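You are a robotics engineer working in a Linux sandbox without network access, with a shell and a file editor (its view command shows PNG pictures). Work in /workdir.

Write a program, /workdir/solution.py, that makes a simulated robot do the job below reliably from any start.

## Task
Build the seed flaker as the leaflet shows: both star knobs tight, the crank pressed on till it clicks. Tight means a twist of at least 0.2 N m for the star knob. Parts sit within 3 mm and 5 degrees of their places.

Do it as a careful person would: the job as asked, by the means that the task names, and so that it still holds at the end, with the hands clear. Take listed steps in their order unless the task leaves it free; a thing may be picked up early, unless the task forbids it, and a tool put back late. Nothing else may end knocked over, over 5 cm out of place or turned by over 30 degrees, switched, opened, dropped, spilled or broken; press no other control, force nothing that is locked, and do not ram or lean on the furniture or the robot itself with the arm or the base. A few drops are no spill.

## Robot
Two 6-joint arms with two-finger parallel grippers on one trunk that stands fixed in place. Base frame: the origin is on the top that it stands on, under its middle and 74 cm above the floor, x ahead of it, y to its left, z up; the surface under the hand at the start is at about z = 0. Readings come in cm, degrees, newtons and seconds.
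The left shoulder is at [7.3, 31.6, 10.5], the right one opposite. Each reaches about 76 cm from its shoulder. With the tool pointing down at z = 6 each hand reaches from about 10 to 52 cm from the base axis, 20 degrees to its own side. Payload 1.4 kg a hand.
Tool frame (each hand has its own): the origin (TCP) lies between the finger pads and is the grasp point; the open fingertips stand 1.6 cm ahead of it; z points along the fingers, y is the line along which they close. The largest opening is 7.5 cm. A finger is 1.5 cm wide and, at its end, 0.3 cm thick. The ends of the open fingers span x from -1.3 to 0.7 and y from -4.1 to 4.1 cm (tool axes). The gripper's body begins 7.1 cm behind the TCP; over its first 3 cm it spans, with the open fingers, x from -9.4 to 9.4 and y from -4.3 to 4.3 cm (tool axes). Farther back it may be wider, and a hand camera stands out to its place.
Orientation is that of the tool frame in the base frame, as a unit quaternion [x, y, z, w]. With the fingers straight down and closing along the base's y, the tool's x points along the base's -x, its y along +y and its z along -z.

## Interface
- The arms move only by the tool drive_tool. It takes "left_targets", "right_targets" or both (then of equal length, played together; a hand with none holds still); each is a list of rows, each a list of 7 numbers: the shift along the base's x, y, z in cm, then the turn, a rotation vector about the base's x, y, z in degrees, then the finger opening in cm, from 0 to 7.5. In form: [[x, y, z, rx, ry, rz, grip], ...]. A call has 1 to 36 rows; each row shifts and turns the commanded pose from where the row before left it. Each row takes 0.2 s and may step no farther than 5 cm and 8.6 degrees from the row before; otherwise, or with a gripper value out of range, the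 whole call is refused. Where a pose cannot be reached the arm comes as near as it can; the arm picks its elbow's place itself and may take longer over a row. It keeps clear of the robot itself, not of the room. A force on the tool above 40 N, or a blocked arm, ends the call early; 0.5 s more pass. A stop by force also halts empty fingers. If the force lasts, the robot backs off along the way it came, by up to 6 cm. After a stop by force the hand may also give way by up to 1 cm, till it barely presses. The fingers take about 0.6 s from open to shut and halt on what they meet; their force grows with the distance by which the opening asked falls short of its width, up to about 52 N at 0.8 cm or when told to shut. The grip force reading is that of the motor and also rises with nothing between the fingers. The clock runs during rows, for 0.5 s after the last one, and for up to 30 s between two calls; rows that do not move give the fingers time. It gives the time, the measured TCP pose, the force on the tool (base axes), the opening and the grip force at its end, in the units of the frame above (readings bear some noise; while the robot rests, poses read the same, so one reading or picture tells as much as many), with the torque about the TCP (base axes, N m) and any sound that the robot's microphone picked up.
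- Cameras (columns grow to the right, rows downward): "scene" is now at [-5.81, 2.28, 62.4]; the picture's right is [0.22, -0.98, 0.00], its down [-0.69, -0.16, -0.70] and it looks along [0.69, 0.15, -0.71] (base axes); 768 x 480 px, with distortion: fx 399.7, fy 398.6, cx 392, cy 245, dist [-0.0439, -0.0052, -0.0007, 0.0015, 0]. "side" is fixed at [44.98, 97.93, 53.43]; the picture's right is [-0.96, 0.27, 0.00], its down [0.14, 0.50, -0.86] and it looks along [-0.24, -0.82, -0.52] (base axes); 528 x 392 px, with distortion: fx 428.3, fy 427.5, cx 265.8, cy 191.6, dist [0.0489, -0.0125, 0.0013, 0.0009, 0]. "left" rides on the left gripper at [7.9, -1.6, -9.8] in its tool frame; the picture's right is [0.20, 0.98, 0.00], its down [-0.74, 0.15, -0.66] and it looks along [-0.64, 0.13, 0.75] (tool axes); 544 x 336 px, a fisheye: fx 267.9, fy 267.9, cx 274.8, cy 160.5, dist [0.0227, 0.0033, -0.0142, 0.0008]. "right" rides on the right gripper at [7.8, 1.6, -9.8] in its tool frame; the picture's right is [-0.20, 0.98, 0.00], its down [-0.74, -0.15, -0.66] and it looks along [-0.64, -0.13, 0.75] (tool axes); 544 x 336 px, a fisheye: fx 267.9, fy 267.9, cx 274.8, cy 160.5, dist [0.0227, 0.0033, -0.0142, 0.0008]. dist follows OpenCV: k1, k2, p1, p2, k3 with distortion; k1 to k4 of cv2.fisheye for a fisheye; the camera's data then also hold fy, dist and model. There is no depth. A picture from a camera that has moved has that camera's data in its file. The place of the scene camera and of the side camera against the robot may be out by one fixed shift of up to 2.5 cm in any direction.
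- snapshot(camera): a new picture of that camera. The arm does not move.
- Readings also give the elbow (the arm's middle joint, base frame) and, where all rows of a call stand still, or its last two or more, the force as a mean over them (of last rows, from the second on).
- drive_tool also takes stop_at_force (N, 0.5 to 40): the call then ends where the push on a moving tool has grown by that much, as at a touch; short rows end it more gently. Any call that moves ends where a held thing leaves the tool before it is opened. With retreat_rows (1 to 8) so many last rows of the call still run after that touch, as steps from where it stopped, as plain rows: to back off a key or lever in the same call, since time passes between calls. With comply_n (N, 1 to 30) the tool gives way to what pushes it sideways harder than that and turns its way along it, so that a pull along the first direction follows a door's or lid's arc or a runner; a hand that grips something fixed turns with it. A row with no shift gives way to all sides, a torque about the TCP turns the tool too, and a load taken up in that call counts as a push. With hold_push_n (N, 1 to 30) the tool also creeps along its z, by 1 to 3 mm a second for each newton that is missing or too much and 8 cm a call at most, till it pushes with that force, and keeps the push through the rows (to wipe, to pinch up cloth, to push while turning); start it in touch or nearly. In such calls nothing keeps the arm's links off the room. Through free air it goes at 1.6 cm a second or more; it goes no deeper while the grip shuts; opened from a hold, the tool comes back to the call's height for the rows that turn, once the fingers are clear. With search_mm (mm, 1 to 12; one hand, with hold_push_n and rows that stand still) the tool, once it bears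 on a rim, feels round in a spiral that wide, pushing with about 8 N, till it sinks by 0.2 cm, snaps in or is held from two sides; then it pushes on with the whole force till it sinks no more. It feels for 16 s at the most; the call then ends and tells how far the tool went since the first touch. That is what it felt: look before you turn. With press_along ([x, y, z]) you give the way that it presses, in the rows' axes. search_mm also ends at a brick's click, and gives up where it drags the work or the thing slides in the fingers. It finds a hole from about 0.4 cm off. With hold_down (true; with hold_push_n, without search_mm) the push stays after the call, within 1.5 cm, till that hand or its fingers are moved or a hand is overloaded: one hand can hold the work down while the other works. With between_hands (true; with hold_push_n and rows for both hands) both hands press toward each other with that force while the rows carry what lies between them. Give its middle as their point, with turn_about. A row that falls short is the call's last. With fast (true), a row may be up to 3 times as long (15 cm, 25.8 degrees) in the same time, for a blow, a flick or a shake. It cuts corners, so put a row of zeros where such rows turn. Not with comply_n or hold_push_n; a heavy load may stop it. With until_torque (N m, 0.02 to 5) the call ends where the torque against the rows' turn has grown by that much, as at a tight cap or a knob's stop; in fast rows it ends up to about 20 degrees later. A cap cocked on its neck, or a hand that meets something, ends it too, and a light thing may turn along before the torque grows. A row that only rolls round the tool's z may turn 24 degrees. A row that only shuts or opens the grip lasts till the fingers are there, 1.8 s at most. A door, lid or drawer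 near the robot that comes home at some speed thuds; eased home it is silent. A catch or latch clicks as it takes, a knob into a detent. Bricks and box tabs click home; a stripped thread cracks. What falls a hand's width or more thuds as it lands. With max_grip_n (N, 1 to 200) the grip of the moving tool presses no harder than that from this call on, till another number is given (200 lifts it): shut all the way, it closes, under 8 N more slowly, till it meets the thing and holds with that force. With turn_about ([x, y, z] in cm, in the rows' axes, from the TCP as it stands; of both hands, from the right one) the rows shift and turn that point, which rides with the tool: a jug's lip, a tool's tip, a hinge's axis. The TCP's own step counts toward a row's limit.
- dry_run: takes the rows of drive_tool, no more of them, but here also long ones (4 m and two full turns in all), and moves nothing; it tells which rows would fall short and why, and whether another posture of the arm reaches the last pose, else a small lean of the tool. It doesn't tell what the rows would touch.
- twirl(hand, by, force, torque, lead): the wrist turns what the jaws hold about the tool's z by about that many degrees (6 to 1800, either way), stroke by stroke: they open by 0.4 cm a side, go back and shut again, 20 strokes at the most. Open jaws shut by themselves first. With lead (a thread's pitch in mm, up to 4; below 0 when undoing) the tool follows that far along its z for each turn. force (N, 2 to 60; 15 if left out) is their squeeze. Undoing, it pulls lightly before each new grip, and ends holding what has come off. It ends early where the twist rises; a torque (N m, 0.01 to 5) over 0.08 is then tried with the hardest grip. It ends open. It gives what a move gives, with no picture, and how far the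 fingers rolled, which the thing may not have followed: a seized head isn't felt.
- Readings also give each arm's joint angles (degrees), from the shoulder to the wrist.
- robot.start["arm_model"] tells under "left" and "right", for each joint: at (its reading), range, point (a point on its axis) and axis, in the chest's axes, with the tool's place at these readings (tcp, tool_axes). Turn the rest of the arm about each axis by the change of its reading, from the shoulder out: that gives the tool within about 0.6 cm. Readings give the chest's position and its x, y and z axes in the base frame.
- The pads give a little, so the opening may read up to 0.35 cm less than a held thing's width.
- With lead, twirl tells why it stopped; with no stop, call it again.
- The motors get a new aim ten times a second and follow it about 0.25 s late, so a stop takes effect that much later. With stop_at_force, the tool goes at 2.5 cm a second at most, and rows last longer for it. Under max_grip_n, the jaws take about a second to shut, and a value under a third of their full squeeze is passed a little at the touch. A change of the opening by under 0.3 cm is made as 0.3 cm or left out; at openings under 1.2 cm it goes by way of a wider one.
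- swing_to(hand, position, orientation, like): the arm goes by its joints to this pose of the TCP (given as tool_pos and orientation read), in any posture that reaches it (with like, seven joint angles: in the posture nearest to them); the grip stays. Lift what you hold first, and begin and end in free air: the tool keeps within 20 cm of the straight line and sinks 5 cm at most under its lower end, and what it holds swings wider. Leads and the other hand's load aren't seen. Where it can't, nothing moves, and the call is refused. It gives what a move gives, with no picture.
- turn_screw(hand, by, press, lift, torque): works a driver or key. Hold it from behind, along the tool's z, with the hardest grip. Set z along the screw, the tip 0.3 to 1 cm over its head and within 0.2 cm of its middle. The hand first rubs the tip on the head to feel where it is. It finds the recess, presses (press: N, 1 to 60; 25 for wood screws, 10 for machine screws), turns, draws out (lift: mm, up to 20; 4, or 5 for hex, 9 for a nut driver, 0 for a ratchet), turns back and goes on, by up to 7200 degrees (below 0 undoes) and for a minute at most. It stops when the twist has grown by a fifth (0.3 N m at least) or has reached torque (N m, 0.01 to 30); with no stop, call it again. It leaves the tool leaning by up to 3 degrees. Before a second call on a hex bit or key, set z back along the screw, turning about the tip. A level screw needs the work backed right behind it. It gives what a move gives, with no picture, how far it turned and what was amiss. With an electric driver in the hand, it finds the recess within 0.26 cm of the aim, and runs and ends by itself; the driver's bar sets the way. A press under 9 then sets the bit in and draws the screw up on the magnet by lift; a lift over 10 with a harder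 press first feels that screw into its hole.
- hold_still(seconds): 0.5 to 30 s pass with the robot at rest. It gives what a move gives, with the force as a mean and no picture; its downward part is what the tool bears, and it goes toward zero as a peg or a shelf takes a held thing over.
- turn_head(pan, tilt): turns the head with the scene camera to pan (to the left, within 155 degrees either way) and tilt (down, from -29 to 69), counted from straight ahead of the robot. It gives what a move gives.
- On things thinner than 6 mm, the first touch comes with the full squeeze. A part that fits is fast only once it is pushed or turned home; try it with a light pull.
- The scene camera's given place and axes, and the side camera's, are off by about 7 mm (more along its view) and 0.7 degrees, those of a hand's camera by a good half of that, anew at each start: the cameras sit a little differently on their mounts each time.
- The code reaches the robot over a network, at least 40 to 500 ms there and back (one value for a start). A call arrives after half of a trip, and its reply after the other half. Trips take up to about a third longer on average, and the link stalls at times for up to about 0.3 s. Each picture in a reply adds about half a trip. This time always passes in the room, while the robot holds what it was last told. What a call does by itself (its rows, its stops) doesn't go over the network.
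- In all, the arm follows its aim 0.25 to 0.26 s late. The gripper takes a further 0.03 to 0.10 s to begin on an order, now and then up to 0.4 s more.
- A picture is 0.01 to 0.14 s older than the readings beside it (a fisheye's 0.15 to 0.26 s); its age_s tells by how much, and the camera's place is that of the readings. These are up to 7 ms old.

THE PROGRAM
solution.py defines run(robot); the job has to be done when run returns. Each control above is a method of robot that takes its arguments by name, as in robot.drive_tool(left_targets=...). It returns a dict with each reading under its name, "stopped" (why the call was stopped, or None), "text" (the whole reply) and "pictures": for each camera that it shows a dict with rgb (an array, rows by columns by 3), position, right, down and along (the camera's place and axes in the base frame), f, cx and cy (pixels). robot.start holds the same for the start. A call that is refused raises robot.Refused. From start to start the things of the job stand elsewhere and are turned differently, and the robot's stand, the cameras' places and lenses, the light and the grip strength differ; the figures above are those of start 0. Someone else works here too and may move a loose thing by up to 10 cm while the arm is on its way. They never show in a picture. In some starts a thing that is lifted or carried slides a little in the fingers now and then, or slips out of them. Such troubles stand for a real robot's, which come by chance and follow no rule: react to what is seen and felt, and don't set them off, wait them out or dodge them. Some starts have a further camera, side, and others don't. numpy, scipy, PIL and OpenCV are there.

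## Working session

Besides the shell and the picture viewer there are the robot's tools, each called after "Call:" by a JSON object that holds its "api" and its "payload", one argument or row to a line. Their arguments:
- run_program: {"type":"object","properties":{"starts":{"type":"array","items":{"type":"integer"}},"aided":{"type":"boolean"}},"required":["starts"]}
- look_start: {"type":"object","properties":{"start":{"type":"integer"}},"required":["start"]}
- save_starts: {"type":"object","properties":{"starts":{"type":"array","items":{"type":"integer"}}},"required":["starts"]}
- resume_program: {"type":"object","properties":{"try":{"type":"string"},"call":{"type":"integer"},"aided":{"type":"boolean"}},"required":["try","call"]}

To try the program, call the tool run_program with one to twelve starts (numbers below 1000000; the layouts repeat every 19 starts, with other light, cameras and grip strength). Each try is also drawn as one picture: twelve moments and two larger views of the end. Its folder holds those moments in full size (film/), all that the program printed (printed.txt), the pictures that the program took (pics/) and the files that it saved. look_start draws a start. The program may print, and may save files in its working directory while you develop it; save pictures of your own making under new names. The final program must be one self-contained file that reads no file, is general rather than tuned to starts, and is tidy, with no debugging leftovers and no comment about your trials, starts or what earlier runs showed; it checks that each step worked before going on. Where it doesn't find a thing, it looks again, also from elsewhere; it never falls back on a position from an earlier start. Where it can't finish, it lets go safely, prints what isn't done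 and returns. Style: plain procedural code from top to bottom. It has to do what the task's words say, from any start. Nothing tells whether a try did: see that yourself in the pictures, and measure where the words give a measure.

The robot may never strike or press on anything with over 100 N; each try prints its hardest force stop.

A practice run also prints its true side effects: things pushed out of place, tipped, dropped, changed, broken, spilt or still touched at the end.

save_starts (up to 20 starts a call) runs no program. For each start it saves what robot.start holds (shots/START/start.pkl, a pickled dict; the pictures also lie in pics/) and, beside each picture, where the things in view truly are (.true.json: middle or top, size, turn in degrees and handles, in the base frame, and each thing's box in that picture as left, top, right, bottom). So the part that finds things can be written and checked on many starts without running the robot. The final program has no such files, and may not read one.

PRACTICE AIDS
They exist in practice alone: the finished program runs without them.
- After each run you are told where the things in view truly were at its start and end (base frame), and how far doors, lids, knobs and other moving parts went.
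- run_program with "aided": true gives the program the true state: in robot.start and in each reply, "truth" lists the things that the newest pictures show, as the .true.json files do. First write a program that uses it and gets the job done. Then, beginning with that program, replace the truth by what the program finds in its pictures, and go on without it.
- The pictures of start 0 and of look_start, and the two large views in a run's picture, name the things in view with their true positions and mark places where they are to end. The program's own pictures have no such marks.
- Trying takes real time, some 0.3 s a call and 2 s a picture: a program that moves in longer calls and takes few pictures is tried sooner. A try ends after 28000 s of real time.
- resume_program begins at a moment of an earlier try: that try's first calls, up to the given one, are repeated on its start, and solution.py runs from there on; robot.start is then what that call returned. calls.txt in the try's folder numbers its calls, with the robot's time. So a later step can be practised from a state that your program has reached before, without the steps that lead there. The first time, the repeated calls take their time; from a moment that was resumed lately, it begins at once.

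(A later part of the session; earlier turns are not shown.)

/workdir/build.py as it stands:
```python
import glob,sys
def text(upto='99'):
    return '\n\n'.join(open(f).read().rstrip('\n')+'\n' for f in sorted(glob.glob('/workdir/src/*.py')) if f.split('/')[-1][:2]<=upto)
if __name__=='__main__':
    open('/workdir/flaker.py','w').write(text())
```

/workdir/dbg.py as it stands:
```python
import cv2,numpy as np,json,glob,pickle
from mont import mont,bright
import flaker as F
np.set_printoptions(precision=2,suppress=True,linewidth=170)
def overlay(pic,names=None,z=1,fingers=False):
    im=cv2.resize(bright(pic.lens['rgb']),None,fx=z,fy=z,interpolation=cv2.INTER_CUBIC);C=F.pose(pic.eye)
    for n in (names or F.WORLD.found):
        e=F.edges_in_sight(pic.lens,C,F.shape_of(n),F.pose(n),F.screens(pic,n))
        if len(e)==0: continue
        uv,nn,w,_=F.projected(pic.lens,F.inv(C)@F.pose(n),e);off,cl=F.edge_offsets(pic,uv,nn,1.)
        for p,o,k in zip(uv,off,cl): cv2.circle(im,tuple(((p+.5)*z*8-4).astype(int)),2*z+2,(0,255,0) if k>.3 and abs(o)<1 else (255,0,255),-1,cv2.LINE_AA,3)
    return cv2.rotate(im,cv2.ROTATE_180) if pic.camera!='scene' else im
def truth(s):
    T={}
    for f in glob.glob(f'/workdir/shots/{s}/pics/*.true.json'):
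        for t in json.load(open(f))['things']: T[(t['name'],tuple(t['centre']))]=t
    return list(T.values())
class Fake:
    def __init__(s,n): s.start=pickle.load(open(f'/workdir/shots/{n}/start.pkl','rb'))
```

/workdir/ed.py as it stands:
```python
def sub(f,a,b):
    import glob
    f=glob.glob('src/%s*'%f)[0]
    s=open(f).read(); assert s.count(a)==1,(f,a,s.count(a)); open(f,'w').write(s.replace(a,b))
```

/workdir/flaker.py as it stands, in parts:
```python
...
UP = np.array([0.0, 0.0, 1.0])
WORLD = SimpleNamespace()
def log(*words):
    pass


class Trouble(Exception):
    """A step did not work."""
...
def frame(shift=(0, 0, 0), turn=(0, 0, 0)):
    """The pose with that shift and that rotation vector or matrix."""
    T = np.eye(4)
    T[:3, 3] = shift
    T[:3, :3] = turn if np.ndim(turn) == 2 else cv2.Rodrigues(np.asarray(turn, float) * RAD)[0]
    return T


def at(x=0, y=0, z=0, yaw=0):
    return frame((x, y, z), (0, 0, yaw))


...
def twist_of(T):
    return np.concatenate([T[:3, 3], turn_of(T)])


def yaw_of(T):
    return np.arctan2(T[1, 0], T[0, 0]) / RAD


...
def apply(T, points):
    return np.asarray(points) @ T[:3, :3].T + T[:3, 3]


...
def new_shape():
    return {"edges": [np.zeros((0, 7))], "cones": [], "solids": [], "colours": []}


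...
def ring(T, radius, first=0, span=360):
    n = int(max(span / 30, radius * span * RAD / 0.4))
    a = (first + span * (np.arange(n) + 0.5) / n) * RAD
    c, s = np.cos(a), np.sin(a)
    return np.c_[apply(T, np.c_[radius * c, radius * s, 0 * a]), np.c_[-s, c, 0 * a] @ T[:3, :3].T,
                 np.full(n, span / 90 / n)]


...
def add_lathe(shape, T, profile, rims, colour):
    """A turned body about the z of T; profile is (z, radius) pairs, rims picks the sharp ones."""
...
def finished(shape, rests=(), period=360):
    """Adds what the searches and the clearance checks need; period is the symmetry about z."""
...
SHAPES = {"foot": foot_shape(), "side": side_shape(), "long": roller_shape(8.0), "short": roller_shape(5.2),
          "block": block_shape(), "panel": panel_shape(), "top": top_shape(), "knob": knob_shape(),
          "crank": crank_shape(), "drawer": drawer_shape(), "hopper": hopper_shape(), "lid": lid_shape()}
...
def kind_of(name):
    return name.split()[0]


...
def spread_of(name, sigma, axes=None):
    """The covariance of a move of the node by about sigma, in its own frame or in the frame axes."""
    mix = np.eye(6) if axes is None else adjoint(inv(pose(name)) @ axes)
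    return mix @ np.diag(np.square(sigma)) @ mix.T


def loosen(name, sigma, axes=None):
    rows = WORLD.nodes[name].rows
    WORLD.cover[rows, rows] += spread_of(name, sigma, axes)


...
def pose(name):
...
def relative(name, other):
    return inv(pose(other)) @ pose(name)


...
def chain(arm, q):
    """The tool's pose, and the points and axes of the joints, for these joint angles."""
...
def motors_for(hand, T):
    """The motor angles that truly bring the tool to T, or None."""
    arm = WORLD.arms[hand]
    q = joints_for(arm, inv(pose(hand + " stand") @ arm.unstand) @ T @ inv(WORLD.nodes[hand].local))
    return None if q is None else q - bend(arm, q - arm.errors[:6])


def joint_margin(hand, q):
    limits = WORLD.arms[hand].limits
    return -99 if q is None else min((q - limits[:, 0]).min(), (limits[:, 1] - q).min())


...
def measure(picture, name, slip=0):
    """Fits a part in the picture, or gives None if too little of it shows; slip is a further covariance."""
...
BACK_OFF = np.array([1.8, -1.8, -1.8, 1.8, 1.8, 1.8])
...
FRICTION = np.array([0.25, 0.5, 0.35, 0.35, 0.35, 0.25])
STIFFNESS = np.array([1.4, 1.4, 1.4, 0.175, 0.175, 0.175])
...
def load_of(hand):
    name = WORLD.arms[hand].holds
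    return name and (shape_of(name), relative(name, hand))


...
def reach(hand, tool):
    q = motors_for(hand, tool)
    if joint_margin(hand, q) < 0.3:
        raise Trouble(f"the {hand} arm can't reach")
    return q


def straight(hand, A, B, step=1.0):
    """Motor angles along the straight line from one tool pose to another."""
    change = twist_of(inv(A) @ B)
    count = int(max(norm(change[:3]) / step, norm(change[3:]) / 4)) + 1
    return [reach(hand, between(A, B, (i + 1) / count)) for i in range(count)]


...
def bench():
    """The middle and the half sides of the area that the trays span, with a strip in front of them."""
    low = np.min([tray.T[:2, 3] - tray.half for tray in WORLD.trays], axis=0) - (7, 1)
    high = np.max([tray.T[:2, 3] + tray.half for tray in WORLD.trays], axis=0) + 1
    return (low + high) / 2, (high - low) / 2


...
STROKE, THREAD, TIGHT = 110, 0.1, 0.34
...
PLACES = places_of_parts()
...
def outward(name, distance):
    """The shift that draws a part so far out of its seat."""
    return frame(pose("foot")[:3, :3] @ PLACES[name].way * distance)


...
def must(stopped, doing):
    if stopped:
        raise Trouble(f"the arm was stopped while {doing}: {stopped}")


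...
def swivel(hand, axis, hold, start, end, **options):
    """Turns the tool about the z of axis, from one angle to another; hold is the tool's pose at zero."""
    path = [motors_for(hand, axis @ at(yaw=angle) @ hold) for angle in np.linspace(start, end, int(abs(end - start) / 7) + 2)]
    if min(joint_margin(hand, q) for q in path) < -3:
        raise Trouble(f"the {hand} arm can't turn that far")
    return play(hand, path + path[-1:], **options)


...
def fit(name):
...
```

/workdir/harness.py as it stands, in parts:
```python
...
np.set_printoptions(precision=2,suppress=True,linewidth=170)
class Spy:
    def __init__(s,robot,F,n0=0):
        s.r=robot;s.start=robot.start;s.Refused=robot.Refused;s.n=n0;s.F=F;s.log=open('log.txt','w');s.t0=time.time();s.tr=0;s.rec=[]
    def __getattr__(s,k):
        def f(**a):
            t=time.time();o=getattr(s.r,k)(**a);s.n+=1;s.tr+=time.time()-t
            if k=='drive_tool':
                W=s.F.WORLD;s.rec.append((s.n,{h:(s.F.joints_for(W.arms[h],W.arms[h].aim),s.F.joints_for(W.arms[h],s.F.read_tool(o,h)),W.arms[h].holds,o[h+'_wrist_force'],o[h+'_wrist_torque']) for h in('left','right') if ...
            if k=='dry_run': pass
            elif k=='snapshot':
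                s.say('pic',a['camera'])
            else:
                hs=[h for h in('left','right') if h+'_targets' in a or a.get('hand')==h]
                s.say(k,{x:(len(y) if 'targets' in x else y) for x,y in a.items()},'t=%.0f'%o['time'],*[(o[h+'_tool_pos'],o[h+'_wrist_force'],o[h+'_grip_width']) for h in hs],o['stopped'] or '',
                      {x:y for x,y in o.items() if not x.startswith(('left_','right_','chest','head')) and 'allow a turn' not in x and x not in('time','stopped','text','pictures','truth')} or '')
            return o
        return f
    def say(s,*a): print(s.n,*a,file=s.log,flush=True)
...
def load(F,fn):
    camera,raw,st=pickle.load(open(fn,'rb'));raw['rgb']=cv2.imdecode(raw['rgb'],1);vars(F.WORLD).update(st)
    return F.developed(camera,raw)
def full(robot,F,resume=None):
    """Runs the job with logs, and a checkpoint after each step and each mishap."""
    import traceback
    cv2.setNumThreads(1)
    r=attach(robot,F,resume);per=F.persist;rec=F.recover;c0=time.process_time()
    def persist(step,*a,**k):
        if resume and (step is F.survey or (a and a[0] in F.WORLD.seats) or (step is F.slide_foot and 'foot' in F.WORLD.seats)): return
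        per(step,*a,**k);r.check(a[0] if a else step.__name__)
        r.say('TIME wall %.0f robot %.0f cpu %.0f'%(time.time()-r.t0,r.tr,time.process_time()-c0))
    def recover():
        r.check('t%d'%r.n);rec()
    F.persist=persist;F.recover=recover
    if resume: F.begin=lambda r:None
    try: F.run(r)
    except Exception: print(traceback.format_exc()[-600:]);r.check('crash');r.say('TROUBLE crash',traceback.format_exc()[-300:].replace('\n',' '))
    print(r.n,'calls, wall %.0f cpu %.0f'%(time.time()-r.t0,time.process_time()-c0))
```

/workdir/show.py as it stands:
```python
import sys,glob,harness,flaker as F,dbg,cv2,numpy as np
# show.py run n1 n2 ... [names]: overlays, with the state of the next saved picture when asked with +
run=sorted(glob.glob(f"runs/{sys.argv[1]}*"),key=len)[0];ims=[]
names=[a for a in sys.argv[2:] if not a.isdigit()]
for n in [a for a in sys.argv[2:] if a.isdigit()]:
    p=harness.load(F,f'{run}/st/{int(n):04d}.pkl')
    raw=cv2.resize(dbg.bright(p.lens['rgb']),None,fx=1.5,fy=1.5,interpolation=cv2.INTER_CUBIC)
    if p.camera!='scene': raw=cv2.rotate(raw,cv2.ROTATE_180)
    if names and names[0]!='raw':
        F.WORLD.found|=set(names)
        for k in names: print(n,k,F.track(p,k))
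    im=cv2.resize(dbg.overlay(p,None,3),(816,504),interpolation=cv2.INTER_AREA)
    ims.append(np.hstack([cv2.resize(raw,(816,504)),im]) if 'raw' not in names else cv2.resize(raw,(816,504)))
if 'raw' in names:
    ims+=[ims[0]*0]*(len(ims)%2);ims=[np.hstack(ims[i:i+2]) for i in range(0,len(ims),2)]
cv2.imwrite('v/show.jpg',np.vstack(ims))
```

```bash
cd /workdir; cat > t3.py <<'E'
import harness,flaker as F,pickle,copy
from flaker import *
views=pickle.load(open('knobviews.pkl','rb'))
sel=views[:12]+[o for o in views if o[1]<19][:24]
def mk(hub,hz,r0,r,top=1.6,hubrim=0):
    s=new_shape()
    if hub: add_lathe(s,at(),[(0,hub),(hz,hub)],[0]*hubrim,None)
    add_lathe(s,at(),[(hz,r0),(top,r)],(0,1),"red")
    s["edges"].append(ring(at(z=top),0.28));return finished(s,period=0)
cands={'old':SHAPES['knob']}
for a in [(.68,.55,1.33,1.33,1.6,1),(.68,.55,1.33,1.33,1.6,0),(.68,.65,1.33,1.33,1.6,0),(.68,.6,1.33,1.33,1.6,1),(0,.55,1.33,1.33,1.6,0),(0,.62,1.33,1.33,1.6,0),(.68,.6,1.36,1.36,1.6,0),(.68,.6,1.3,1.3,1.6,0),(.6,.6,1.33,1.33,1.6,0),(.76,.6,1.33,1.33,1.6,0),(.68,.6,1.33,1.33,1.7,0)]: cands[a]=mk(*a)
res={k:[] for k in cands};dz={k:[] for k in cands}
for el,d,fn,k in sel:
    p=harness.load(F,fn)
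    for c,s in cands.items():
        SHAPES['knob']=s
        f=measure(p,k,spread_of(k,(.15,.15,.15,1,1,0)))
        res[c].append(f.quality if f else np.nan)
for c,v in res.items(): print(c,np.nanmean(v[:12]).round(3),np.nanmean(v[12:]).round(3))
E
python3 t3.py; python3 t1.py >/dev/null
```

```text
old 0.84 0.777
(0.68, 0.55, 1.33, 1.33, 1.6, 1) 0.778 0.82
(0.68, 0.55, 1.33, 1.33, 1.6, 0) 0.837 0.823
(0.68, 0.65, 1.33, 1.33, 1.6, 0) 0.777 0.79
(0.68, 0.6, 1.33, 1.33, 1.6, 1) 0.713 0.795
(0, 0.55, 1.33, 1.33, 1.6, 0) 0.843 0.824
(0, 0.62, 1.33, 1.33, 1.6, 0) 0.781 0.796
(0.68, 0.6, 1.36, 1.36, 1.6, 0) 0.793 0.779
(0.68, 0.6, 1.3, 1.3, 1.6, 0) 0.787 0.807
(0.6, 0.6, 1.33, 1.33, 1.6, 0) 0.802 0.801
(0.76, 0.6, 1.33, 1.33, 1.6, 0) 0.793 0.802
(0.68, 0.6, 1.33, 1.33, 1.7, 0) 0.859 0.826
```

View /workdir/v/show.jpg

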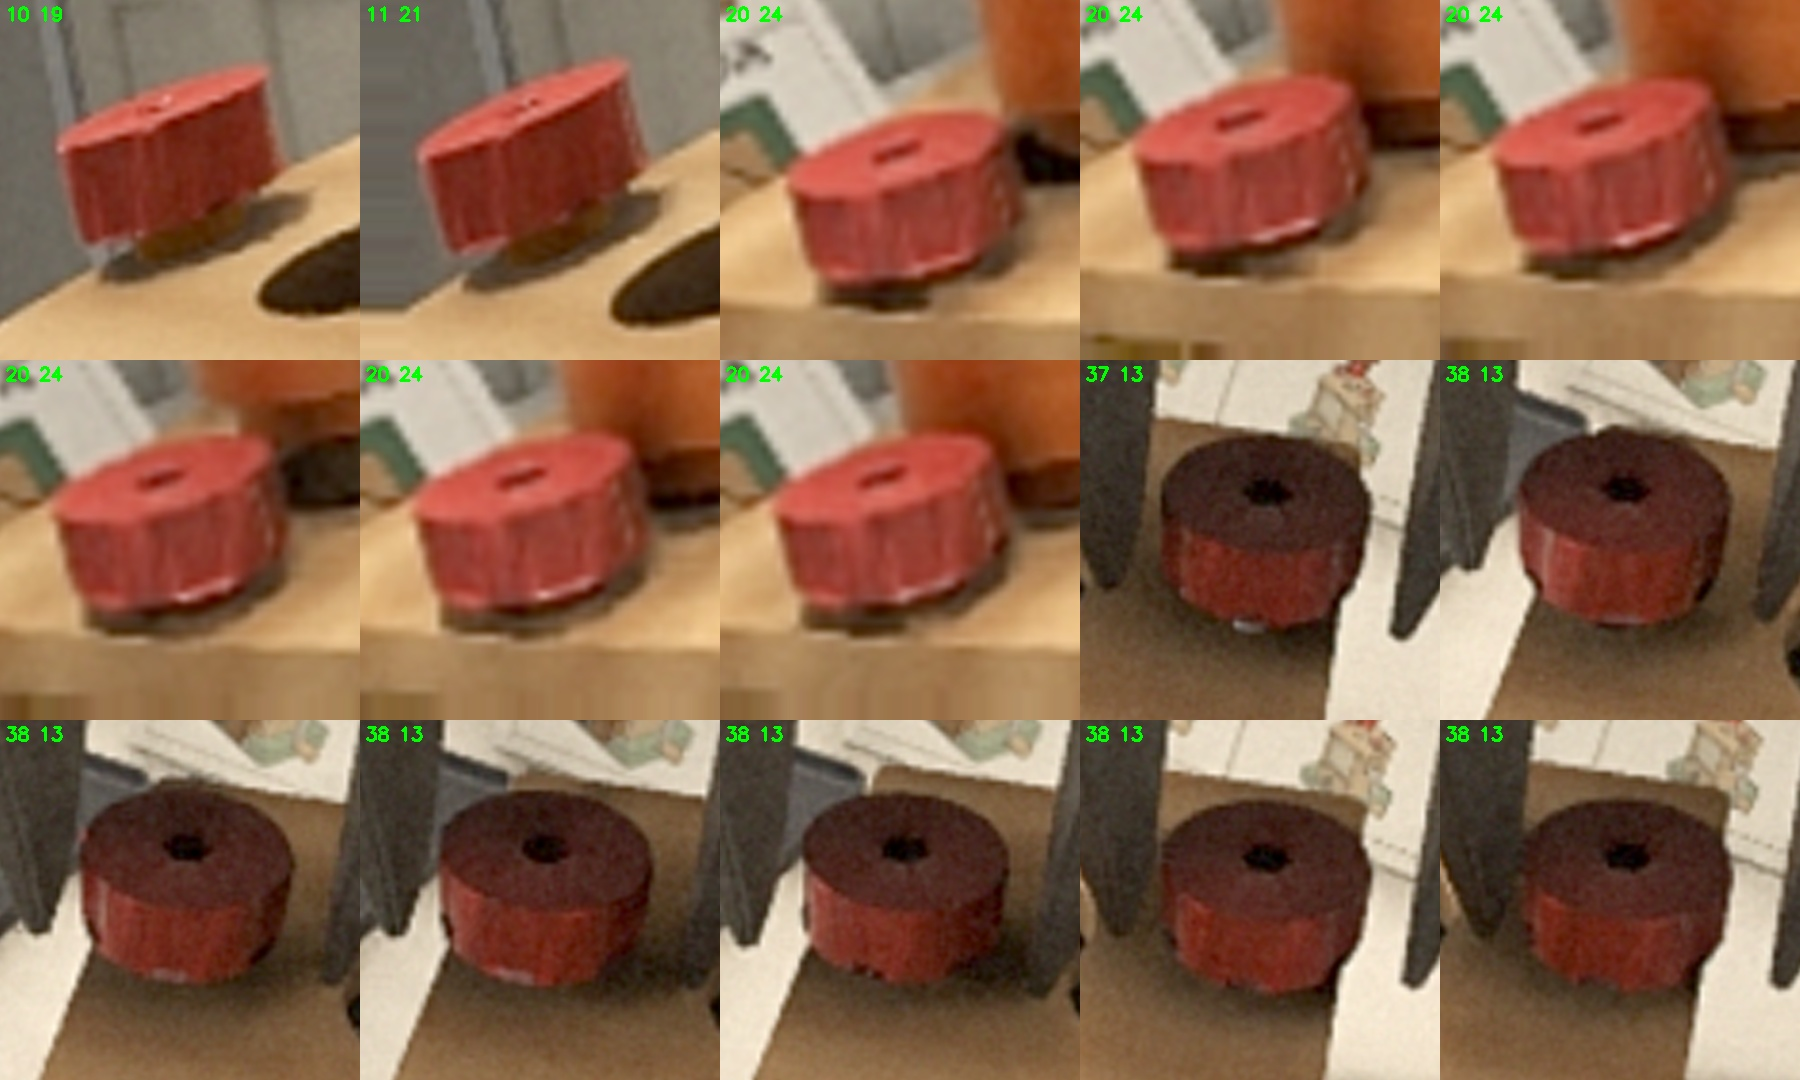

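```bash
cd /workdir; ./lg 035_start6 20 50 | cut -c1-230 | head -60
```

```text
20 pic right |drawer q0.72 c0.68 s4 a28 |drawer wide q0.73 c0.70 s1 a28 |foot q0.76 c0.94 s0 a22 |hopper q0.79 c0.73 s1 a26 |lid q0.64 c0.97 s2 a18 |lid wide q0.67 c0.97 s0 a18 |top q0.58 c0.50 s0 a9 |top wide q0.62 c0.57 s1 a9 |k
20 tray [ 0.59 32.5 50.5 0. -2. ]
20 tray [ 0.89 32.25 -8. 0. 0. ] |side 1 q0.81 c0.98 s0 a46 |side 1 q0.74 c0.98 s0 a45 |side 1 q0.46 c0.97 s0 a39 BAD |side 1 wide q0.46 c0.97 s0 a39 BAD |side 1 q0.58 c0.98 s0 a14 |side 1 wide q0.60 c0.98 s0 a14 |side 1 q0.55 c0.
20 search side 1 4.642268773182231 |side 2 q0.80 c0.93 s0 a32 |side 2 q0.76 c0.96 s0 a33 |side 2 q0.86 c0.71 s1 a30 |side 2 q0.68 c0.89 s0 a13 |side 2 wide q0.69 c0.89 s0 a13 |side 2 q0.60 c0.94 s1 a17 |side 2 wide q0.69 c0.94 s1 
20 search side 2 7.201326355649547 |block 1 q0.82 c0.77 s0 a35 |block 1 q0.74 c0.92 s1 a19 |block 1 q0.75 c0.86 s0 a21 |block 1 q0.74 c0.58 s0 a8 |block 1 q0.85 c0.44 s0 a7 |block 1 q0.70 c0.75 s0 a8 |block 1 wide q0.69 c0.76 s0 a
20 search block 1 4.850429921937595 |block 2 q0.74 c0.87 s0 a18 |block 2 q0.74 c0.82 s1 a18 |block 2 q0.71 c0.91 s2 a20 |block 2 wide q0.81 c0.94 s0 a20 |block 2 q0.66 c0.68 s0 a6 |block 2 wide q0.71 c0.60 s0 a6 |block 2 q0.63 c0.
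20 search block 2 3.798583886414976 |block 3 q0.85 c0.95 s0 a21 |block 3 q0.72 c0.90 s0 a5 |block 3 q0.73 c0.86 s2 a29 |block 3 q0.68 c0.74 s0 a9 |block 3 wide q0.74 c0.58 s0 a9 |block 3 q0.75 c0.34 s0 a7 |block 3 q0.64 c0.91 s0 a
20 search block 3 3.4799447938958195 |block 4 q0.81 c0.94 s0 a20 |block 4 q0.76 c0.98 s0 a20 |block 4 q0.68 c0.66 s0 a21 |block 4 wide q0.70 c0.75 s0 a24 |block 4 q0.67 c0.72 s0 a6 |block 4 q0.72 c0.44 s0 a4 |block 4 q0.63 c0.76 s
20 search block 4 3.7198168018975286 |long roller q0.78 c0.82 s0 a22 |long roller q0.64 c0.92 s4 a9 |long roller wide q0.73 c0.88 s0 a8 |long roller q0.67 c0.93 s7 a22 |long roller wide q0.78 c0.92 s1 a22 |long roller q0.69 c0.96 
20 search long roller 5.235027942419197 |short roller q0.80 c0.98 s0 a26 |short roller q0.64 c0.88 s2 a20 |short roller wide q0.73 c0.89 s0 a20 |short roller q0.78 c0.92 s1 a14 |short roller q0.56 c0.92 s0 a20 |short roller wide q
20 search short roller 5.695531248256362 |crank q0.89 c0.94 s0 a17 |crank q0.56 c0.69 s1 a18 |crank wide q0.65 c0.70 s0 a18 |crank q0.72 c0.90 s0 a6 |crank q0.79 c0.96 s1 a18 |crank q0.75 c0.87 s0 a14 |crank q0.81 c0.97 s2 a16 
20 search crank 5.804710631002788 |panel 1 q0.94 c0.96 s0 a10 |panel 1 q0.60 c0.82 s0 a9 |panel 1 wide q0.62 c0.82 s0 a9 |panel 1 q0.79 c0.38 s0 a4 |panel 1 q0.79 c0.67 s0 a4 |panel 1 q0.60 c0.82 s0 a8 |panel 1 wide q0.61 c0.82 s0
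20 search panel 1 2.3769469130991547 |panel 2 q0.84 c0.84 s0 a10 |panel 2 q0.67 c0.67 s0 a4 |panel 2 q0.63 c0.77 s0 a6 
20 search panel 2 1.5935488846720678
20 label -19.215567790137683 {'foot': 7, 'knob 1': 1, 'knob 2': 2, 'hopper': 3, 'side 1': 0, 'side 2': 0, 'top': 5, 'drawer': 5, 'lid': 3, 'block 1': 0, 'block 2': 0, 'block 3': 0, 'block 4': 0, 'long roller': 0, 'short roller': 0
20 CHECK survey
20 TIME wall 295 robot 64 cpu 87
21 l36} t=112 ([36.57, 27.41, 11.39], [1.8, -0.7, 3.2], 7.5) 
22 l11} t=116 ([33.32, 27.64, 5.83], [0.1, -0.8, -0.1], 7.5) 
23 pic left |foot q0.87 c0.91 s2 a40 
23 over foot [-0.16 0.08 -0.43 -0.75 0.51 -0.17]
24 l9} t=119 ([33.16, 27.6, 5.46], [-0.1, -0.7, 1.0], 7.5) 
25 pic left |foot q0.88 c0.87 s1 a40 
25 over foot [-0.1 -0.06 -0.07 -0.03 0.02 0.21]
26 l8} t=122 ([33.22, 27.67, 2.96], [0.8, -0.2, 1.8], 7.5) 
27 l1} t=124 ([33.23, 27.66, 2.93], [-3.7, 0.5, 2.5], 6.51) 
27 at foot [ 0.01 0.01 -0.01 -0.14 0.19 0.07] 6.51
28 l34} t=132 ([27.79, 22.75, 3.19], [-6.5, 5.8, -6.9], 6.52) 
28 slid [ -2.03 -4.87 0.39 -11.54 2.9 -6.89]
29 l3} t=133 ([27.99, 22.82, 3.34], [-16.0, 3.5, -8.8], 6.52) 
29 slid [ -2.09 -4.77 0.57 -14.57 4.32 -6.37]
30 l3} t=135 ([30.39, 22.23, 3.21], [-12.7, 2.6, -8.4], 6.52) 
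30 slid [ -0.72 -2.68 0.42 -14.16 3.64 -5.98]
31 l4} t=136 ([30.0, 22.14, 3.08], [-1.9, 3.4, -1.6], 6.52) 
32 l2} t=138 ([29.99, 22.15, 3.05], [-2.1, -0.1, 0.2], 6.52) 
33 l1} t=139 ([29.76, 22.19, 3.01], [-1.4, 1.1, -0.2], 7.5) 
34 l5} t=141 ([29.55, 22.13, 6.06], [0.8, 0.4, -2.1], 7.5) 
35 pic left |foot q0.90 c0.77 s7 a42 
36 l14} t=145 ([29.77, 21.96, 5.39], [0.3, -0.6, 0.5], 7.5) 
37 pic left |foot q0.86 c0.68 s9 a41 
37 over foot [ 0.14 -0.18 0. -0.14 0.25 0.34]
38 l7} t=148 ([29.95, 22.09, 3.0], [-0.1, -0.6, 1.8], 7.5) 
39 l1} t=150 ([29.96, 22.13, 2.95], [0.9, -1.4, 2.5], 6.51) 
39 at foot [-0.05 -0.03 -0.04 -0.07 0.24 0.2 ] 6.51
40 l4} t=152 ([29.97, 22.07, 3.02], [-9.1, -0.9, -12.0], 6.51) 
40 slid [-0.59 -3.03 0.12 -6.42 0.54 -4.55]
41 l3} t=153 ([30.08, 22.12, 3.02], [-13.3, 0.5, -10.5], 6.51) 
41 slid [ -0.59 -3.08 0.15 -10.6 0.77 -4.49]
42 l3} t=155 ([30.55, 22.28, 3.04], [-14.7, 0.0, -10.6], 6.51) 
42 slid [ -0.6 -2.72 0.21 -14.15 1.31 -5.08]
43 l3} t=156 ([30.17, 22.02, 3.03], [-1.2, 0.7, 1.0], 6.51) 
44 l2} t=157 ([30.15, 21.98, 3.07], [4.8, 0.1, -0.4], 6.51) 
45 l1} t=159 ([30.16, 21.94, 3.06], [2.9, 0.0, -0.8], 7.5) 
46 l5} t=161 ([30.0, 21.91, 6.24], [0.0, 0.8, -2.2], 7.5) 
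47 pic left |foot q0.88 c0.69 s4 a37 
48 l14} t=165 ([30.03, 21.85, 5.42], [0.5, -0.5, 0.9], 7.5) 
49 pic left |foot q0.85 c0.67 s11 a40 
49 over foot [ 0.03 -0.13 -0.01 0.19 -0.18 0.13]
50 l8} t=168 ([29.94, 22.05, 2.96], [-0.1, 0.2, 1.6], 7.5) 
```

```bash
cd /workdir; cat > e1.py <<'E'
from ed import sub
sub('20','''    add_lathe(shape, at(), [(0, 1.24), (1.6, 1.32)], [0, 1], "red")
''','''    add_lathe(shape, at(), [(0, 0.68), (0.5, 0.68)], [], None)
    add_lathe(shape, at(), [(0.5, 1.33), (1.6, 1.33)], [0, 1], "red")
''')
# load and lag
sub('30','''aim=read, lag=np.zeros(6), planned''','''aim=read, lag=TRAILING, planned''')
sub('30','''SLIDING = np.array([1, 1, 0, 0, 0, 8.0])
''','''SLIDING = np.array([1, 1, 0, 0, 0, 8.0])
TRAILING = np.array([0.25, -0.5, -0.35, 0.3, 0.5, 0.3])
''')
sub('50','''PITCH = np''','''WEIGHTS = {"foot": 10, "side": 1.2, "long": 3.8, "short": 3.7, "block": 0.5, "panel": 0.3, "top": 0.8, "knob": 0.1,
           "crank": 0.8, "drawer": 1.2, "hopper": 1.3, "lid": 0.3}
PITCH = np''')
sub('50','''def play(hand, path, **options):
    """Runs through these motor angles; a joint that turns against the way it settles gets its friction's worth more."""
    arm, aims = WORLD.arms[hand], []
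    for q in path:
        arm.course = np.where(np.abs(q - arm.planned) > 0.02, np.sign(q - arm.planned) + np.sign(BACK_OFF), arm.course)
        arm.planned = q
        aims.append(chain(arm, q - arm.lag + arm.course * FRICTION)[0])
''','''def yielding(arm, q, force, point):
    """By how much the soft joints give way to a force (N) on a point of the tool."""
    T, points, axes = chain(arm, q + arm.errors[:6])
    return np.cross(axes, apply(T, point) - points) @ force / 100 / STIFFNESS


def play(hand, path, push=np.zeros(3), point=UP, **options):
    """Runs through these motor angles, bearing the load and pushing with a force at a point of the tool.

    A joint that turns against the way in which it settles is given its friction's worth more.
    """
    arm, aims, load = WORLD.arms[hand], [], load_of(hand)
    weight, middle = (WEIGHTS[kind_of(arm.holds)], apply(load[1], load[0]["middle"])) if load else (0, UP)
    for q in path:
        arm.course = np.where(np.abs(q - arm.planned) > 0.02, np.sign(q - arm.planned) + np.sign(BACK_OFF), arm.course)
        arm.planned = q
        extra = yielding(arm, q, weight * UP, middle) + yielding(arm, q, push, point) + arm.course * FRICTION
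        aims.append(chain(arm, q - arm.lag + extra)[0])
''')
sub('50','''np.clip(miss * 0.55, -0.13, 0.13), -4, 4)''','''np.clip(miss * 0.55, -0.13, 0.13), TRAILING - 1.3, TRAILING + 1.3)''')
sub('50','''    room = min(4, (norm''','''    room = min(5, (norm''')
sub('50','''((0, 2.0), (25, 2.0), (40, 1.8), (80, 1.4), (160, 1.0))''','''((0, 3), (25, 3), (30, 2.4), (40, 1.9), (80, 1.4), (160, 1.0))''')
sub('50','''if clear or need == 2}''','''if clear or need == 3}''')
sub('50','''    q = motors_for(hand, tool)
    if joint_margin(hand, q) < 0.3:
        raise Trouble(f"the {hand} arm can't reach")
    return q
''','''    """The motor angles for a tool pose, or for one close to it at the joints' limits."""
    q, limits = motors_for(hand, tool), WORLD.arms[hand].limits
    if joint_margin(hand, q) < -6:
        raise Trouble(f"the {hand} arm can't reach")
    return np.clip(q, limits[:, 0] + 0.5, limits[:, 1] - 0.5)
''')
sub('80','''    arm.holds, arm.grasp, arm.empty_lag = name, grasp, arm.lag''','''    arm.holds, arm.grasp = name, grasp''')
sub('80','''    arm.holds = None
    loosen(name, (0.08''','''    arm.holds, arm.lag = None, TRAILING
    loosen(name, (0.08''')
sub('80','''    arm.lag = arm.empty_lag
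''','')
sub('90','''arm.holds, arm.lag = None, arm.empty_lag''','''arm.holds, arm.lag = None, TRAILING''')
# wide fits
sub('40','''    if parent == "foot":
        return np.r_[0.06 + 0.3 * np.abs(PLACES[name].way), 1.5, 1.5, 0.7], frame(pose(name)[:3, 3], pose("foot")[:3, :3])
''','''    if parent == "foot":
        axes = frame(pose(name)[:3, 3], pose("foot")[:3, :3])
        if name in WORLD.seats:
            return (0.06, 0.06, 0.02, 0.7, 0.7, 0.5), axes
        return np.r_[0.06 + 0.3 * np.abs(PLACES[name].way), 1.5, 1.5, 0.7], axes
''')
sub('40','''    if fit is not None and fit.amount > 6 and (''','''    if fit is not None and fit.amount > (15 if name in WORLD.seats else 6) and (''')
sub('70','''min(spare, grasp.spare)) > 0.02''','''min(spare, grasp.spare)) > -0.06''')
# search places
sub('40','''def search(pictures, name, middle, half):
    """Looks for a part that rests in the rectangle about middle, and starts it afresh if it is there."""
    WORLD.found.discard(name)
    grid = [np.arange(-h, h, 0.5) + m for m, h in zip(middle, half)]
    places = np.stack(np.meshgrid(*grid, 0), -1).reshape(-1, 3)
''','''def grid(middle, half):
    """Places half a centimetre apart in a rectangle on the top."""
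    return np.stack(np.meshgrid(*[np.arange(-h, h, 0.5) + m for m, h in zip(middle, half)], 0), -1).reshape(-1, 3)


def search(pictures, name, places):
    """Looks for a part that rests over one of the places, and starts it afresh if it is there."""
    WORLD.found.discard(name)
''')
sub('60','''search([scene], "foot", *bench())''','''search([scene], "foot", grid(*bench()))''')
sub('60','''            search([scene], name, *bench())''','''            search([scene], name, tray_places())''')
sub('60','''search(pictures + [scene], name, *bench()))''','''search(pictures + [scene], name, grid(*bench()) if name == "foot" else tray_places()))''')
sub('60','''search(pictures, name, middle, half)''','''search(pictures, name, grid(middle, half))''')
sub('60','''def survey():''','''def tray_places():
    return np.vstack([apply(tray.T, grid((0, 0), tray.half - 1.5)) for tray in WORLD.trays])


def survey():''')
sub('80','''    raise Trouble(f"no hand can bring''','''    WORLD.found.discard(name)
    raise Trouble(f"no hand can bring''')
# foot
sub('85','''        tools = [at(z=1.6) @ stop @ inv(relative("foot", "left")) for stop in [pose("foot")] + stops]
        for _ in range(3):
            path = [q for A, B in zip(tools, tools[1:]) for q in straight("left", A, B, 1.2)]
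            must(play("left", path + path[-1:]), "sliding the foot")
            log("slid", twist_of(inv(stops[-1]) @ pose("foot")))
            miss = (stops[-1] - pose("foot"))[:3, 3] * (1, 1, 0)
            if norm(miss) < 1.2:
                break
            tools = [tools[-1], frame(miss * min(0.8, 2 / norm(miss))) @ tools[-1]]
''','''        tools = [at(z=0.3) @ stop @ inv(relative("foot", "left")) for stop in [pose("foot")] + stops]
        for A, B in zip(tools, tools[1:]):
            way = (B - A)[:3, 3]
            must(play("left", straight("left", A, B, 1.2), way / max(norm(way), 3) * 6), "sliding the foot")
        for force in np.arange(8, 22, 2.5):
            log("slid", twist_of(inv(stops[-1]) @ pose("foot")))
            miss = (stops[-1] - pose("foot"))[:3, 3] * (1, 1, 0)
            if norm(miss) < 1.4:
                break
            must(play("left", [reach("left", tools[-1])] * 3, miss / norm(miss) * force), "sliding the foot")
''')
sub('87','''    q = reach(hand, T @ inv(relative(name, hand)))
    _, points, axes = chain(arm, q + arm.errors[:6])
    q = q + np.cross(axes, T[:3, 3] - points) @ outward(name, -force / 100)[:3, 3] / STIFFNESS
    must(play(hand, [(q + arm.planned) / 2, q, q, q]), f"pressing on the {name}")
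''','''    held = relative(name, hand)
    must(play(hand, [reach(hand, T @ inv(held))] * 4, outward(name, -force)[:3, 3], held[:3, 3]), f"pressing on the {name}")
''')
sub('86','''        WORLD.arms[hand].holds, WORLD.threaded[name] = None, (hand, seat)''','''        WORLD.arms[hand].holds, WORLD.arms[hand].lag, WORLD.threaded[name] = None, TRAILING, (hand, seat)''')
sub('86','''        for angle in np.arange(yaw_of(inv(axis) @ pose(hand) @ inv(hold)), -STROKE, -4) if stopped else ():
            must(swivel(hand, axis @ at(z=height), hold, angle, angle - 4), f"tightening the {name}")
''','''        angle = yaw_of(inv(axis) @ pose(hand) @ inv(hold))
        while stopped and angle > -STROKE:
            step = 1.5 if twists[-1] > 0.12 else 4
            must(swivel(hand, axis @ at(z=height), hold, angle, angle - step), f"tightening the {name}")
            angle -= step
''')
sub('70','''                             ["long roller"], middle, 1.5, way=(1, 0, 0)),''','''                             ["long roller"], middle, 1.5, way=(1, 0, 0), spare=0.6),''')
E
python3 e1.py; python3 build.py; python3 why.py 035_start1 knob_2 crank; python3 why.py 035_start1 knob_1 'knob 2' | cut -c1-400; ./lg 035_start8 126 140 | cut -c1-200
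```

```text
crank [ 42.72   7.53   1.47   0.03  -0.09 -89.09] foot [ 33.84  23.01   0.     0.03   0.21 -66.46]
left 15/0.80>9/0.15 37/0.66>21/-0.01 58/0.56>31/0.07 -25/-9.00>-99/-9.00 -30/-9.00>-99/-9.00 -99/-9.00>-99/-9.00
right -99/-9.00>-99/-9.00 22/0.66>-99/-9.00 46/0.56>-99/-9.00 -16/-9.00>-99/-9.00 -99/-9.00>-99/-9.00 -99/-9.00>-99/-9.00
knob 2 [ 28.46 -19.15   0.39  -0.02  -0.02  -0.06] foot [ 33.89  22.99   0.     0.01   0.2  -66.57]
left -99/-9.00>6/0.22 -99/-9.00>6/0.22 -99/-9.00>6/0.22 -99/-9.00>6/0.22 -99/-9.00>6/0.22 -99/-9.00>6/0.22 -99/-9.00>5/0.17 -99/-9.00>5/0.17 -99/-9.00>5/0.17 -99/-9.00>5/0.17 -99/-9.00>5/0.17 -99/-9.00>5/0.17 -99/-9.00>6/0.22 -99/-9.00>6/0.22 -99/-9.00>6/0.22 -99/-9.00>6/0.22 -99/-9.00>6/0.22 -99/-9.00>6/0.22 -99/-9.00>5/0.17 -99/-9.00>5/0.17 -99/-9.00>5/0.17 18/0.27>5/0.17 20/0.27>5/0.17 11/0.27>
right 40/0.32>-99/-9.00 40/0.32>-99/-9.00 40/0.32>-99/-9.00 40/0.32>-99/-9.00 31/0.32>-99/-9.00 1/0.32>-99/-9.00 36/0.27>-99/-9.00 35/0.27>-99/-9.00 35/0.27>-99/-9.00 37/0.27>-99/-9.00 26/0.27>-99/-9.00 -4/-9.00>-99/-9.00 -31/-9.00>-99/-9.00 -62/-9.00>-99/-9.00 -31/-9.00>-99/-9.00 1/0.32>-99/-9.00 32/0.32>-99/-9.00 40/0.32>-99/-9.00 -34/-9.00>-99/-9.00 -62/-9.00>-99/-9.00 -34/-9.00>-99/-9.00 -4/-9

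126 pic right |foot q0.75 c0.85 s0 a13 |side 2 q0.81 c0.97 s1 a31 |side 1 q0.60 c0.53 s0 a19 |side 1 wide q0.66 c0.54 s0 a19 |long roller q0.78 c0.82 s2 a16 
126 seated long roller [Y, Y] [ 0.03 0.04 -0.05 -0. -0.09 0.01] [ 0. 0.04 -0.01 -0. -0.13 -0.07]
126 CHECK long roller
126 TIME wall 552 robot 323 cpu 95
127 l31} t=341 ([27.29, 42.1, 6.28], [0.3, -0.2, 1.1], 5.18) 
128 pic left |block 1 q0.75 c0.94 s2 a42 
128 over block 1 [ 0. 0. -0.05 -0.11 0.39 -0.31]
129 l8} t=343 ([27.24, 42.13, 3.95], [0.4, -1.2, 1.5], 3.66) 
130 l1} t=344 ([27.23, 42.14, 3.94], [-0.3, -0.5, 2.4], 2.01) 
130 at block 1 [ 0.04 0. -0.18 0.05 0.04 -0.02] 2.01
131 l5} t=346 ([26.92, 41.95, 6.99], [-0.4, -2.2, -2.3], 2.01) 
132 l23} t=348 ([31.72, 34.21, 17.08], [-1.5, 1.3, -1.7], 0.0) stopped in row 7 (left hand): the held thing left the tool; the commanded pose is now the measured one {'stopped in row 7 (left hand)': '
132 TROUBLE the left arm was stopped on its way: stopped in row 7 (left hand): the held thing left the tool; the commanded pose is now the measured one
132 CHECK t132
133 l1} t=349 ([31.71, 34.22, 17.07], [-0.8, 0.0, 0.1], 1.19) 
134 l27} t=355 ([-11.74, 69.91, 18.17], [2.5, -3.7, -2.4], 1.19) 
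135 r20} t=359 ([24.89, -38.16, 19.59], [2.5, 0.4, 2.2], 7.49) 
136 l25} t=365 ([31.33, 41.18, 11.74], [2.0, 1.5, 0.7], 7.49) 
137 pic left |foot q0.70 c0.96 s0 a16 |foot wide q0.70 c0.96 s0 a16 |side 1 q0.88 c0.95 s1 a7 |panel 1 q0.67 c0.92 s3 a7 |panel 1 wide q0.72 c0.92 s0 a7 |panel 2 q0.77 c0.60 s4 a10 |lid q0.69 c0.97 s0
137 look for block 1 [32.6 35.29] False False
138 l31} t=373 ([23.14, 13.08, 9.8], [0.2, 1.6, 1.8], 7.49) 
139 pic left |foot q0.70 c0.77 s4 a30 |foot wide q0.66 c0.77 s2 a25 |side 2 q0.77 c0.85 s3 a19 |side 1 q0.82 c0.89 s0 a13 |long roller q0.93 c0.81 s5 a17 |drawer q0.73 c0.95 s4 a13 |short roller q0.70
139 look for block 1 [32.6 35.29] False False
140 l34} t=382 ([25.44, 47.72, 8.87], [0.2, -0.6, 1.2], 7.49) 
```

```bash
cd /workdir; ls runs/035_start8/st | sed -n 1,200p | tr '\n' ' ' | cut -c1-900; python3 show.py 035_start8 raw $(ls runs/035_start8/st | sed 's/.pkl//' | awk '$1>132' | head -4 | sed 's/^0*//')
```

```text
0004.pkl 0006.pkl 0008.pkl 0010.pkl 0012.pkl 0015.pkl 0017.pkl 0019.pkl 0022.pkl 0024.pkl 0026.pkl 0028.pkl 0036.pkl 0038.pkl 0043.pkl 0045.pkl 0048.pkl 0049.pkl 0058.pkl 0059.pkl 0061.pkl 0067.pkl 0069.pkl 0072.pkl 0073.pkl 0078.pkl 0079.pkl 0082.pkl 0087.pkl 0089.pkl 0092.pkl 0093.pkl 0099.pkl 0100.pkl 0103.pkl 0105.pkl 0110.pkl 0112.pkl 0115.pkl 0116.pkl 0125.pkl 0126.pkl 0128.pkl 0137.pkl 0139.pkl 0141.pkl 0143.pkl 0145.pkl 0147.pkl 0149.pkl 0151.pkl 0153.pkl 0155.pkl 0157.pkl 0159.pkl 0163.pkl 0165.pkl 0167.pkl 0169.pkl 0171.pkl 0173.pkl 0175.pkl 0177.pkl 0179.pkl 0181.pkl 0183.pkl 0185.pkl 0189.pkl 0191.pkl 0193.pkl 0195.pkl 0197.pkl 0199.pkl 0201.pkl 0203.pkl 0205.pkl 0207.pkl 0209.pkl 0211.pkl 0216.pkl 0218.pkl 0220.pkl 0222.pkl 0224.pkl 0226.pkl 0228.pkl 0230.pkl 0232.pkl 0234.pkl 0236.pkl 0238.pkl 0242.pkl 0244.pkl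 0246.pkl 0248.pkl 0250.pkl 0252.pkl 0254.pkl 0256.pkl 0258.pkl 
```

View /workdir/v/show.jpg

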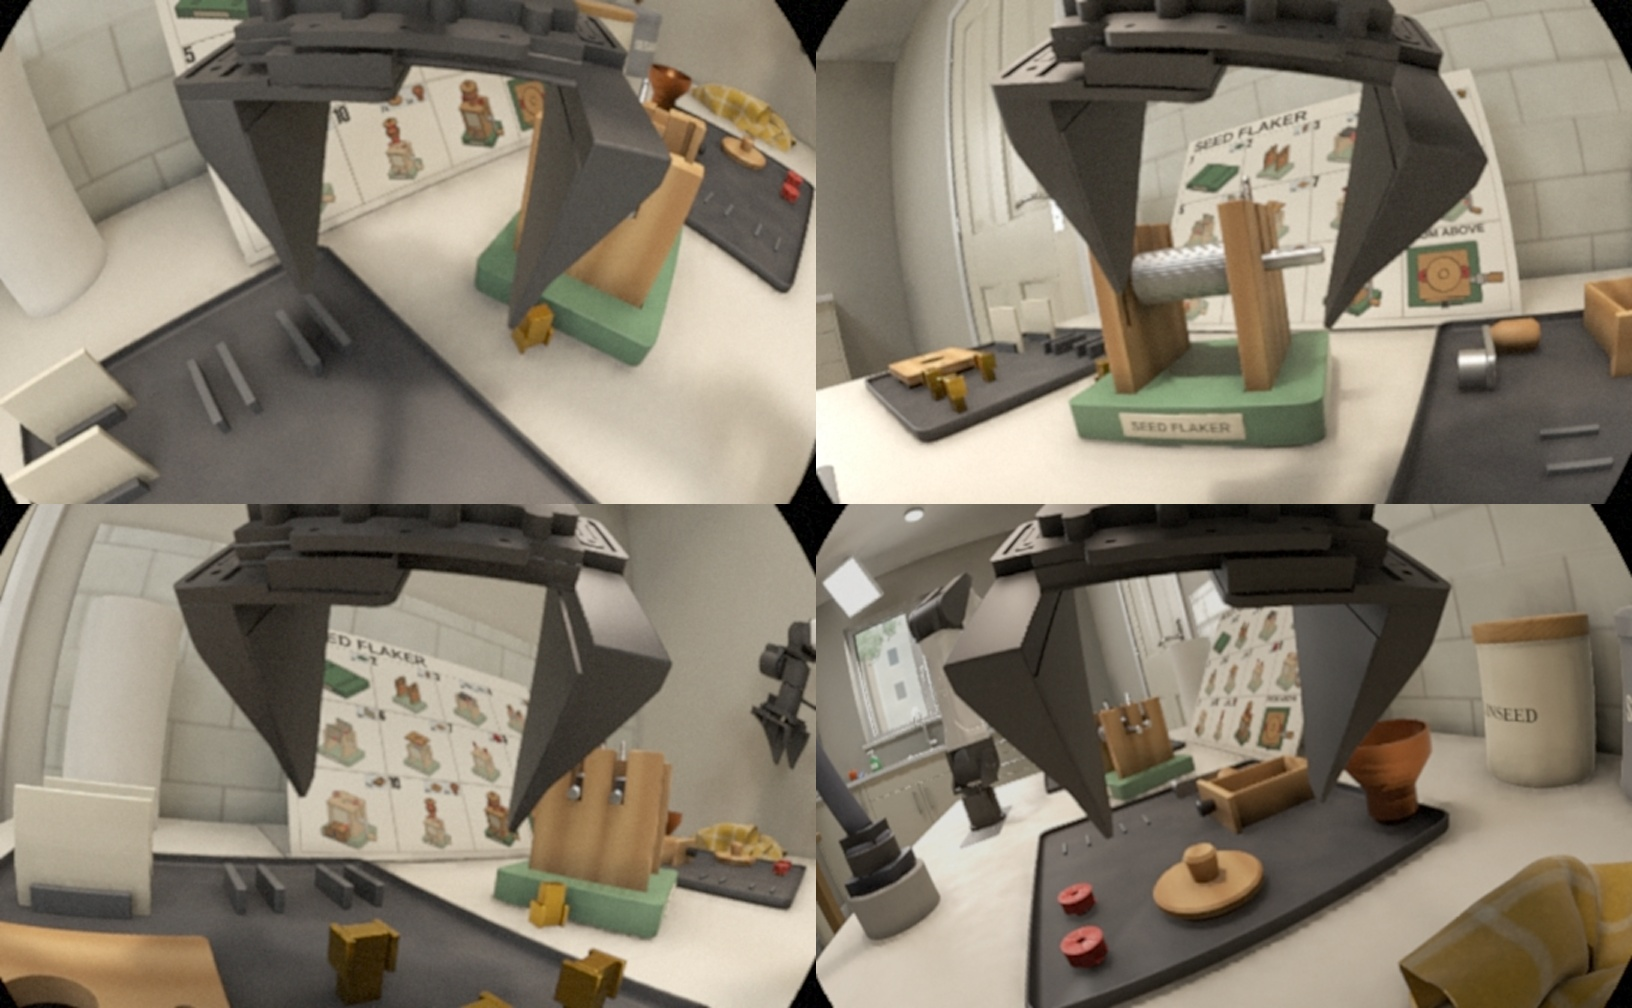

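```bash
cd /workdir; python3 - <<'E'
s=open('harness.py').read()
s=s.replace("""    F.persist=persist;F.recover=recover
""","""    lf=F.look_for;fails=[]
    def look_for(*a):
        try: return lf(*a)
        except F.Trouble:
            fails.append(a)
            if len(fails)>=LOST: raise RuntimeError('lost')
            raise
    F.persist=persist;F.recover=recover;F.look_for=look_for
""").replace('class Spy:','LOST=1\nclass Spy:')
open('harness.py','w').write(s)
E
./full; timeout 500 python3 plan_test.py '[2,3]' 2>&1 | cut -c1-300 | tail -5
```

```text
2 [40. 17. 80.] [ 30.  16. -85.] 5 si:l24|si:l22|sh:l24|lo:l30|bl:l10|bl:l16|bl:l9|bl:l8|pa:l5|pa:l12|to:l16|kn:l7|kn*:l10|cr:l24|dr*:l26|ho:r24|li:l23
3 [  41.   26. -145.] [ 32.  20. -74.] 6 si:l24|si:l22|sh:l24|lo:l30|bl:l10|bl:l16|bl:l9|bl:l15|pa:l10|pa:l12|to:l16|kn:l7|kn*:l10|cr:l24|dr*:l26|ho*:l17|li:l15
```

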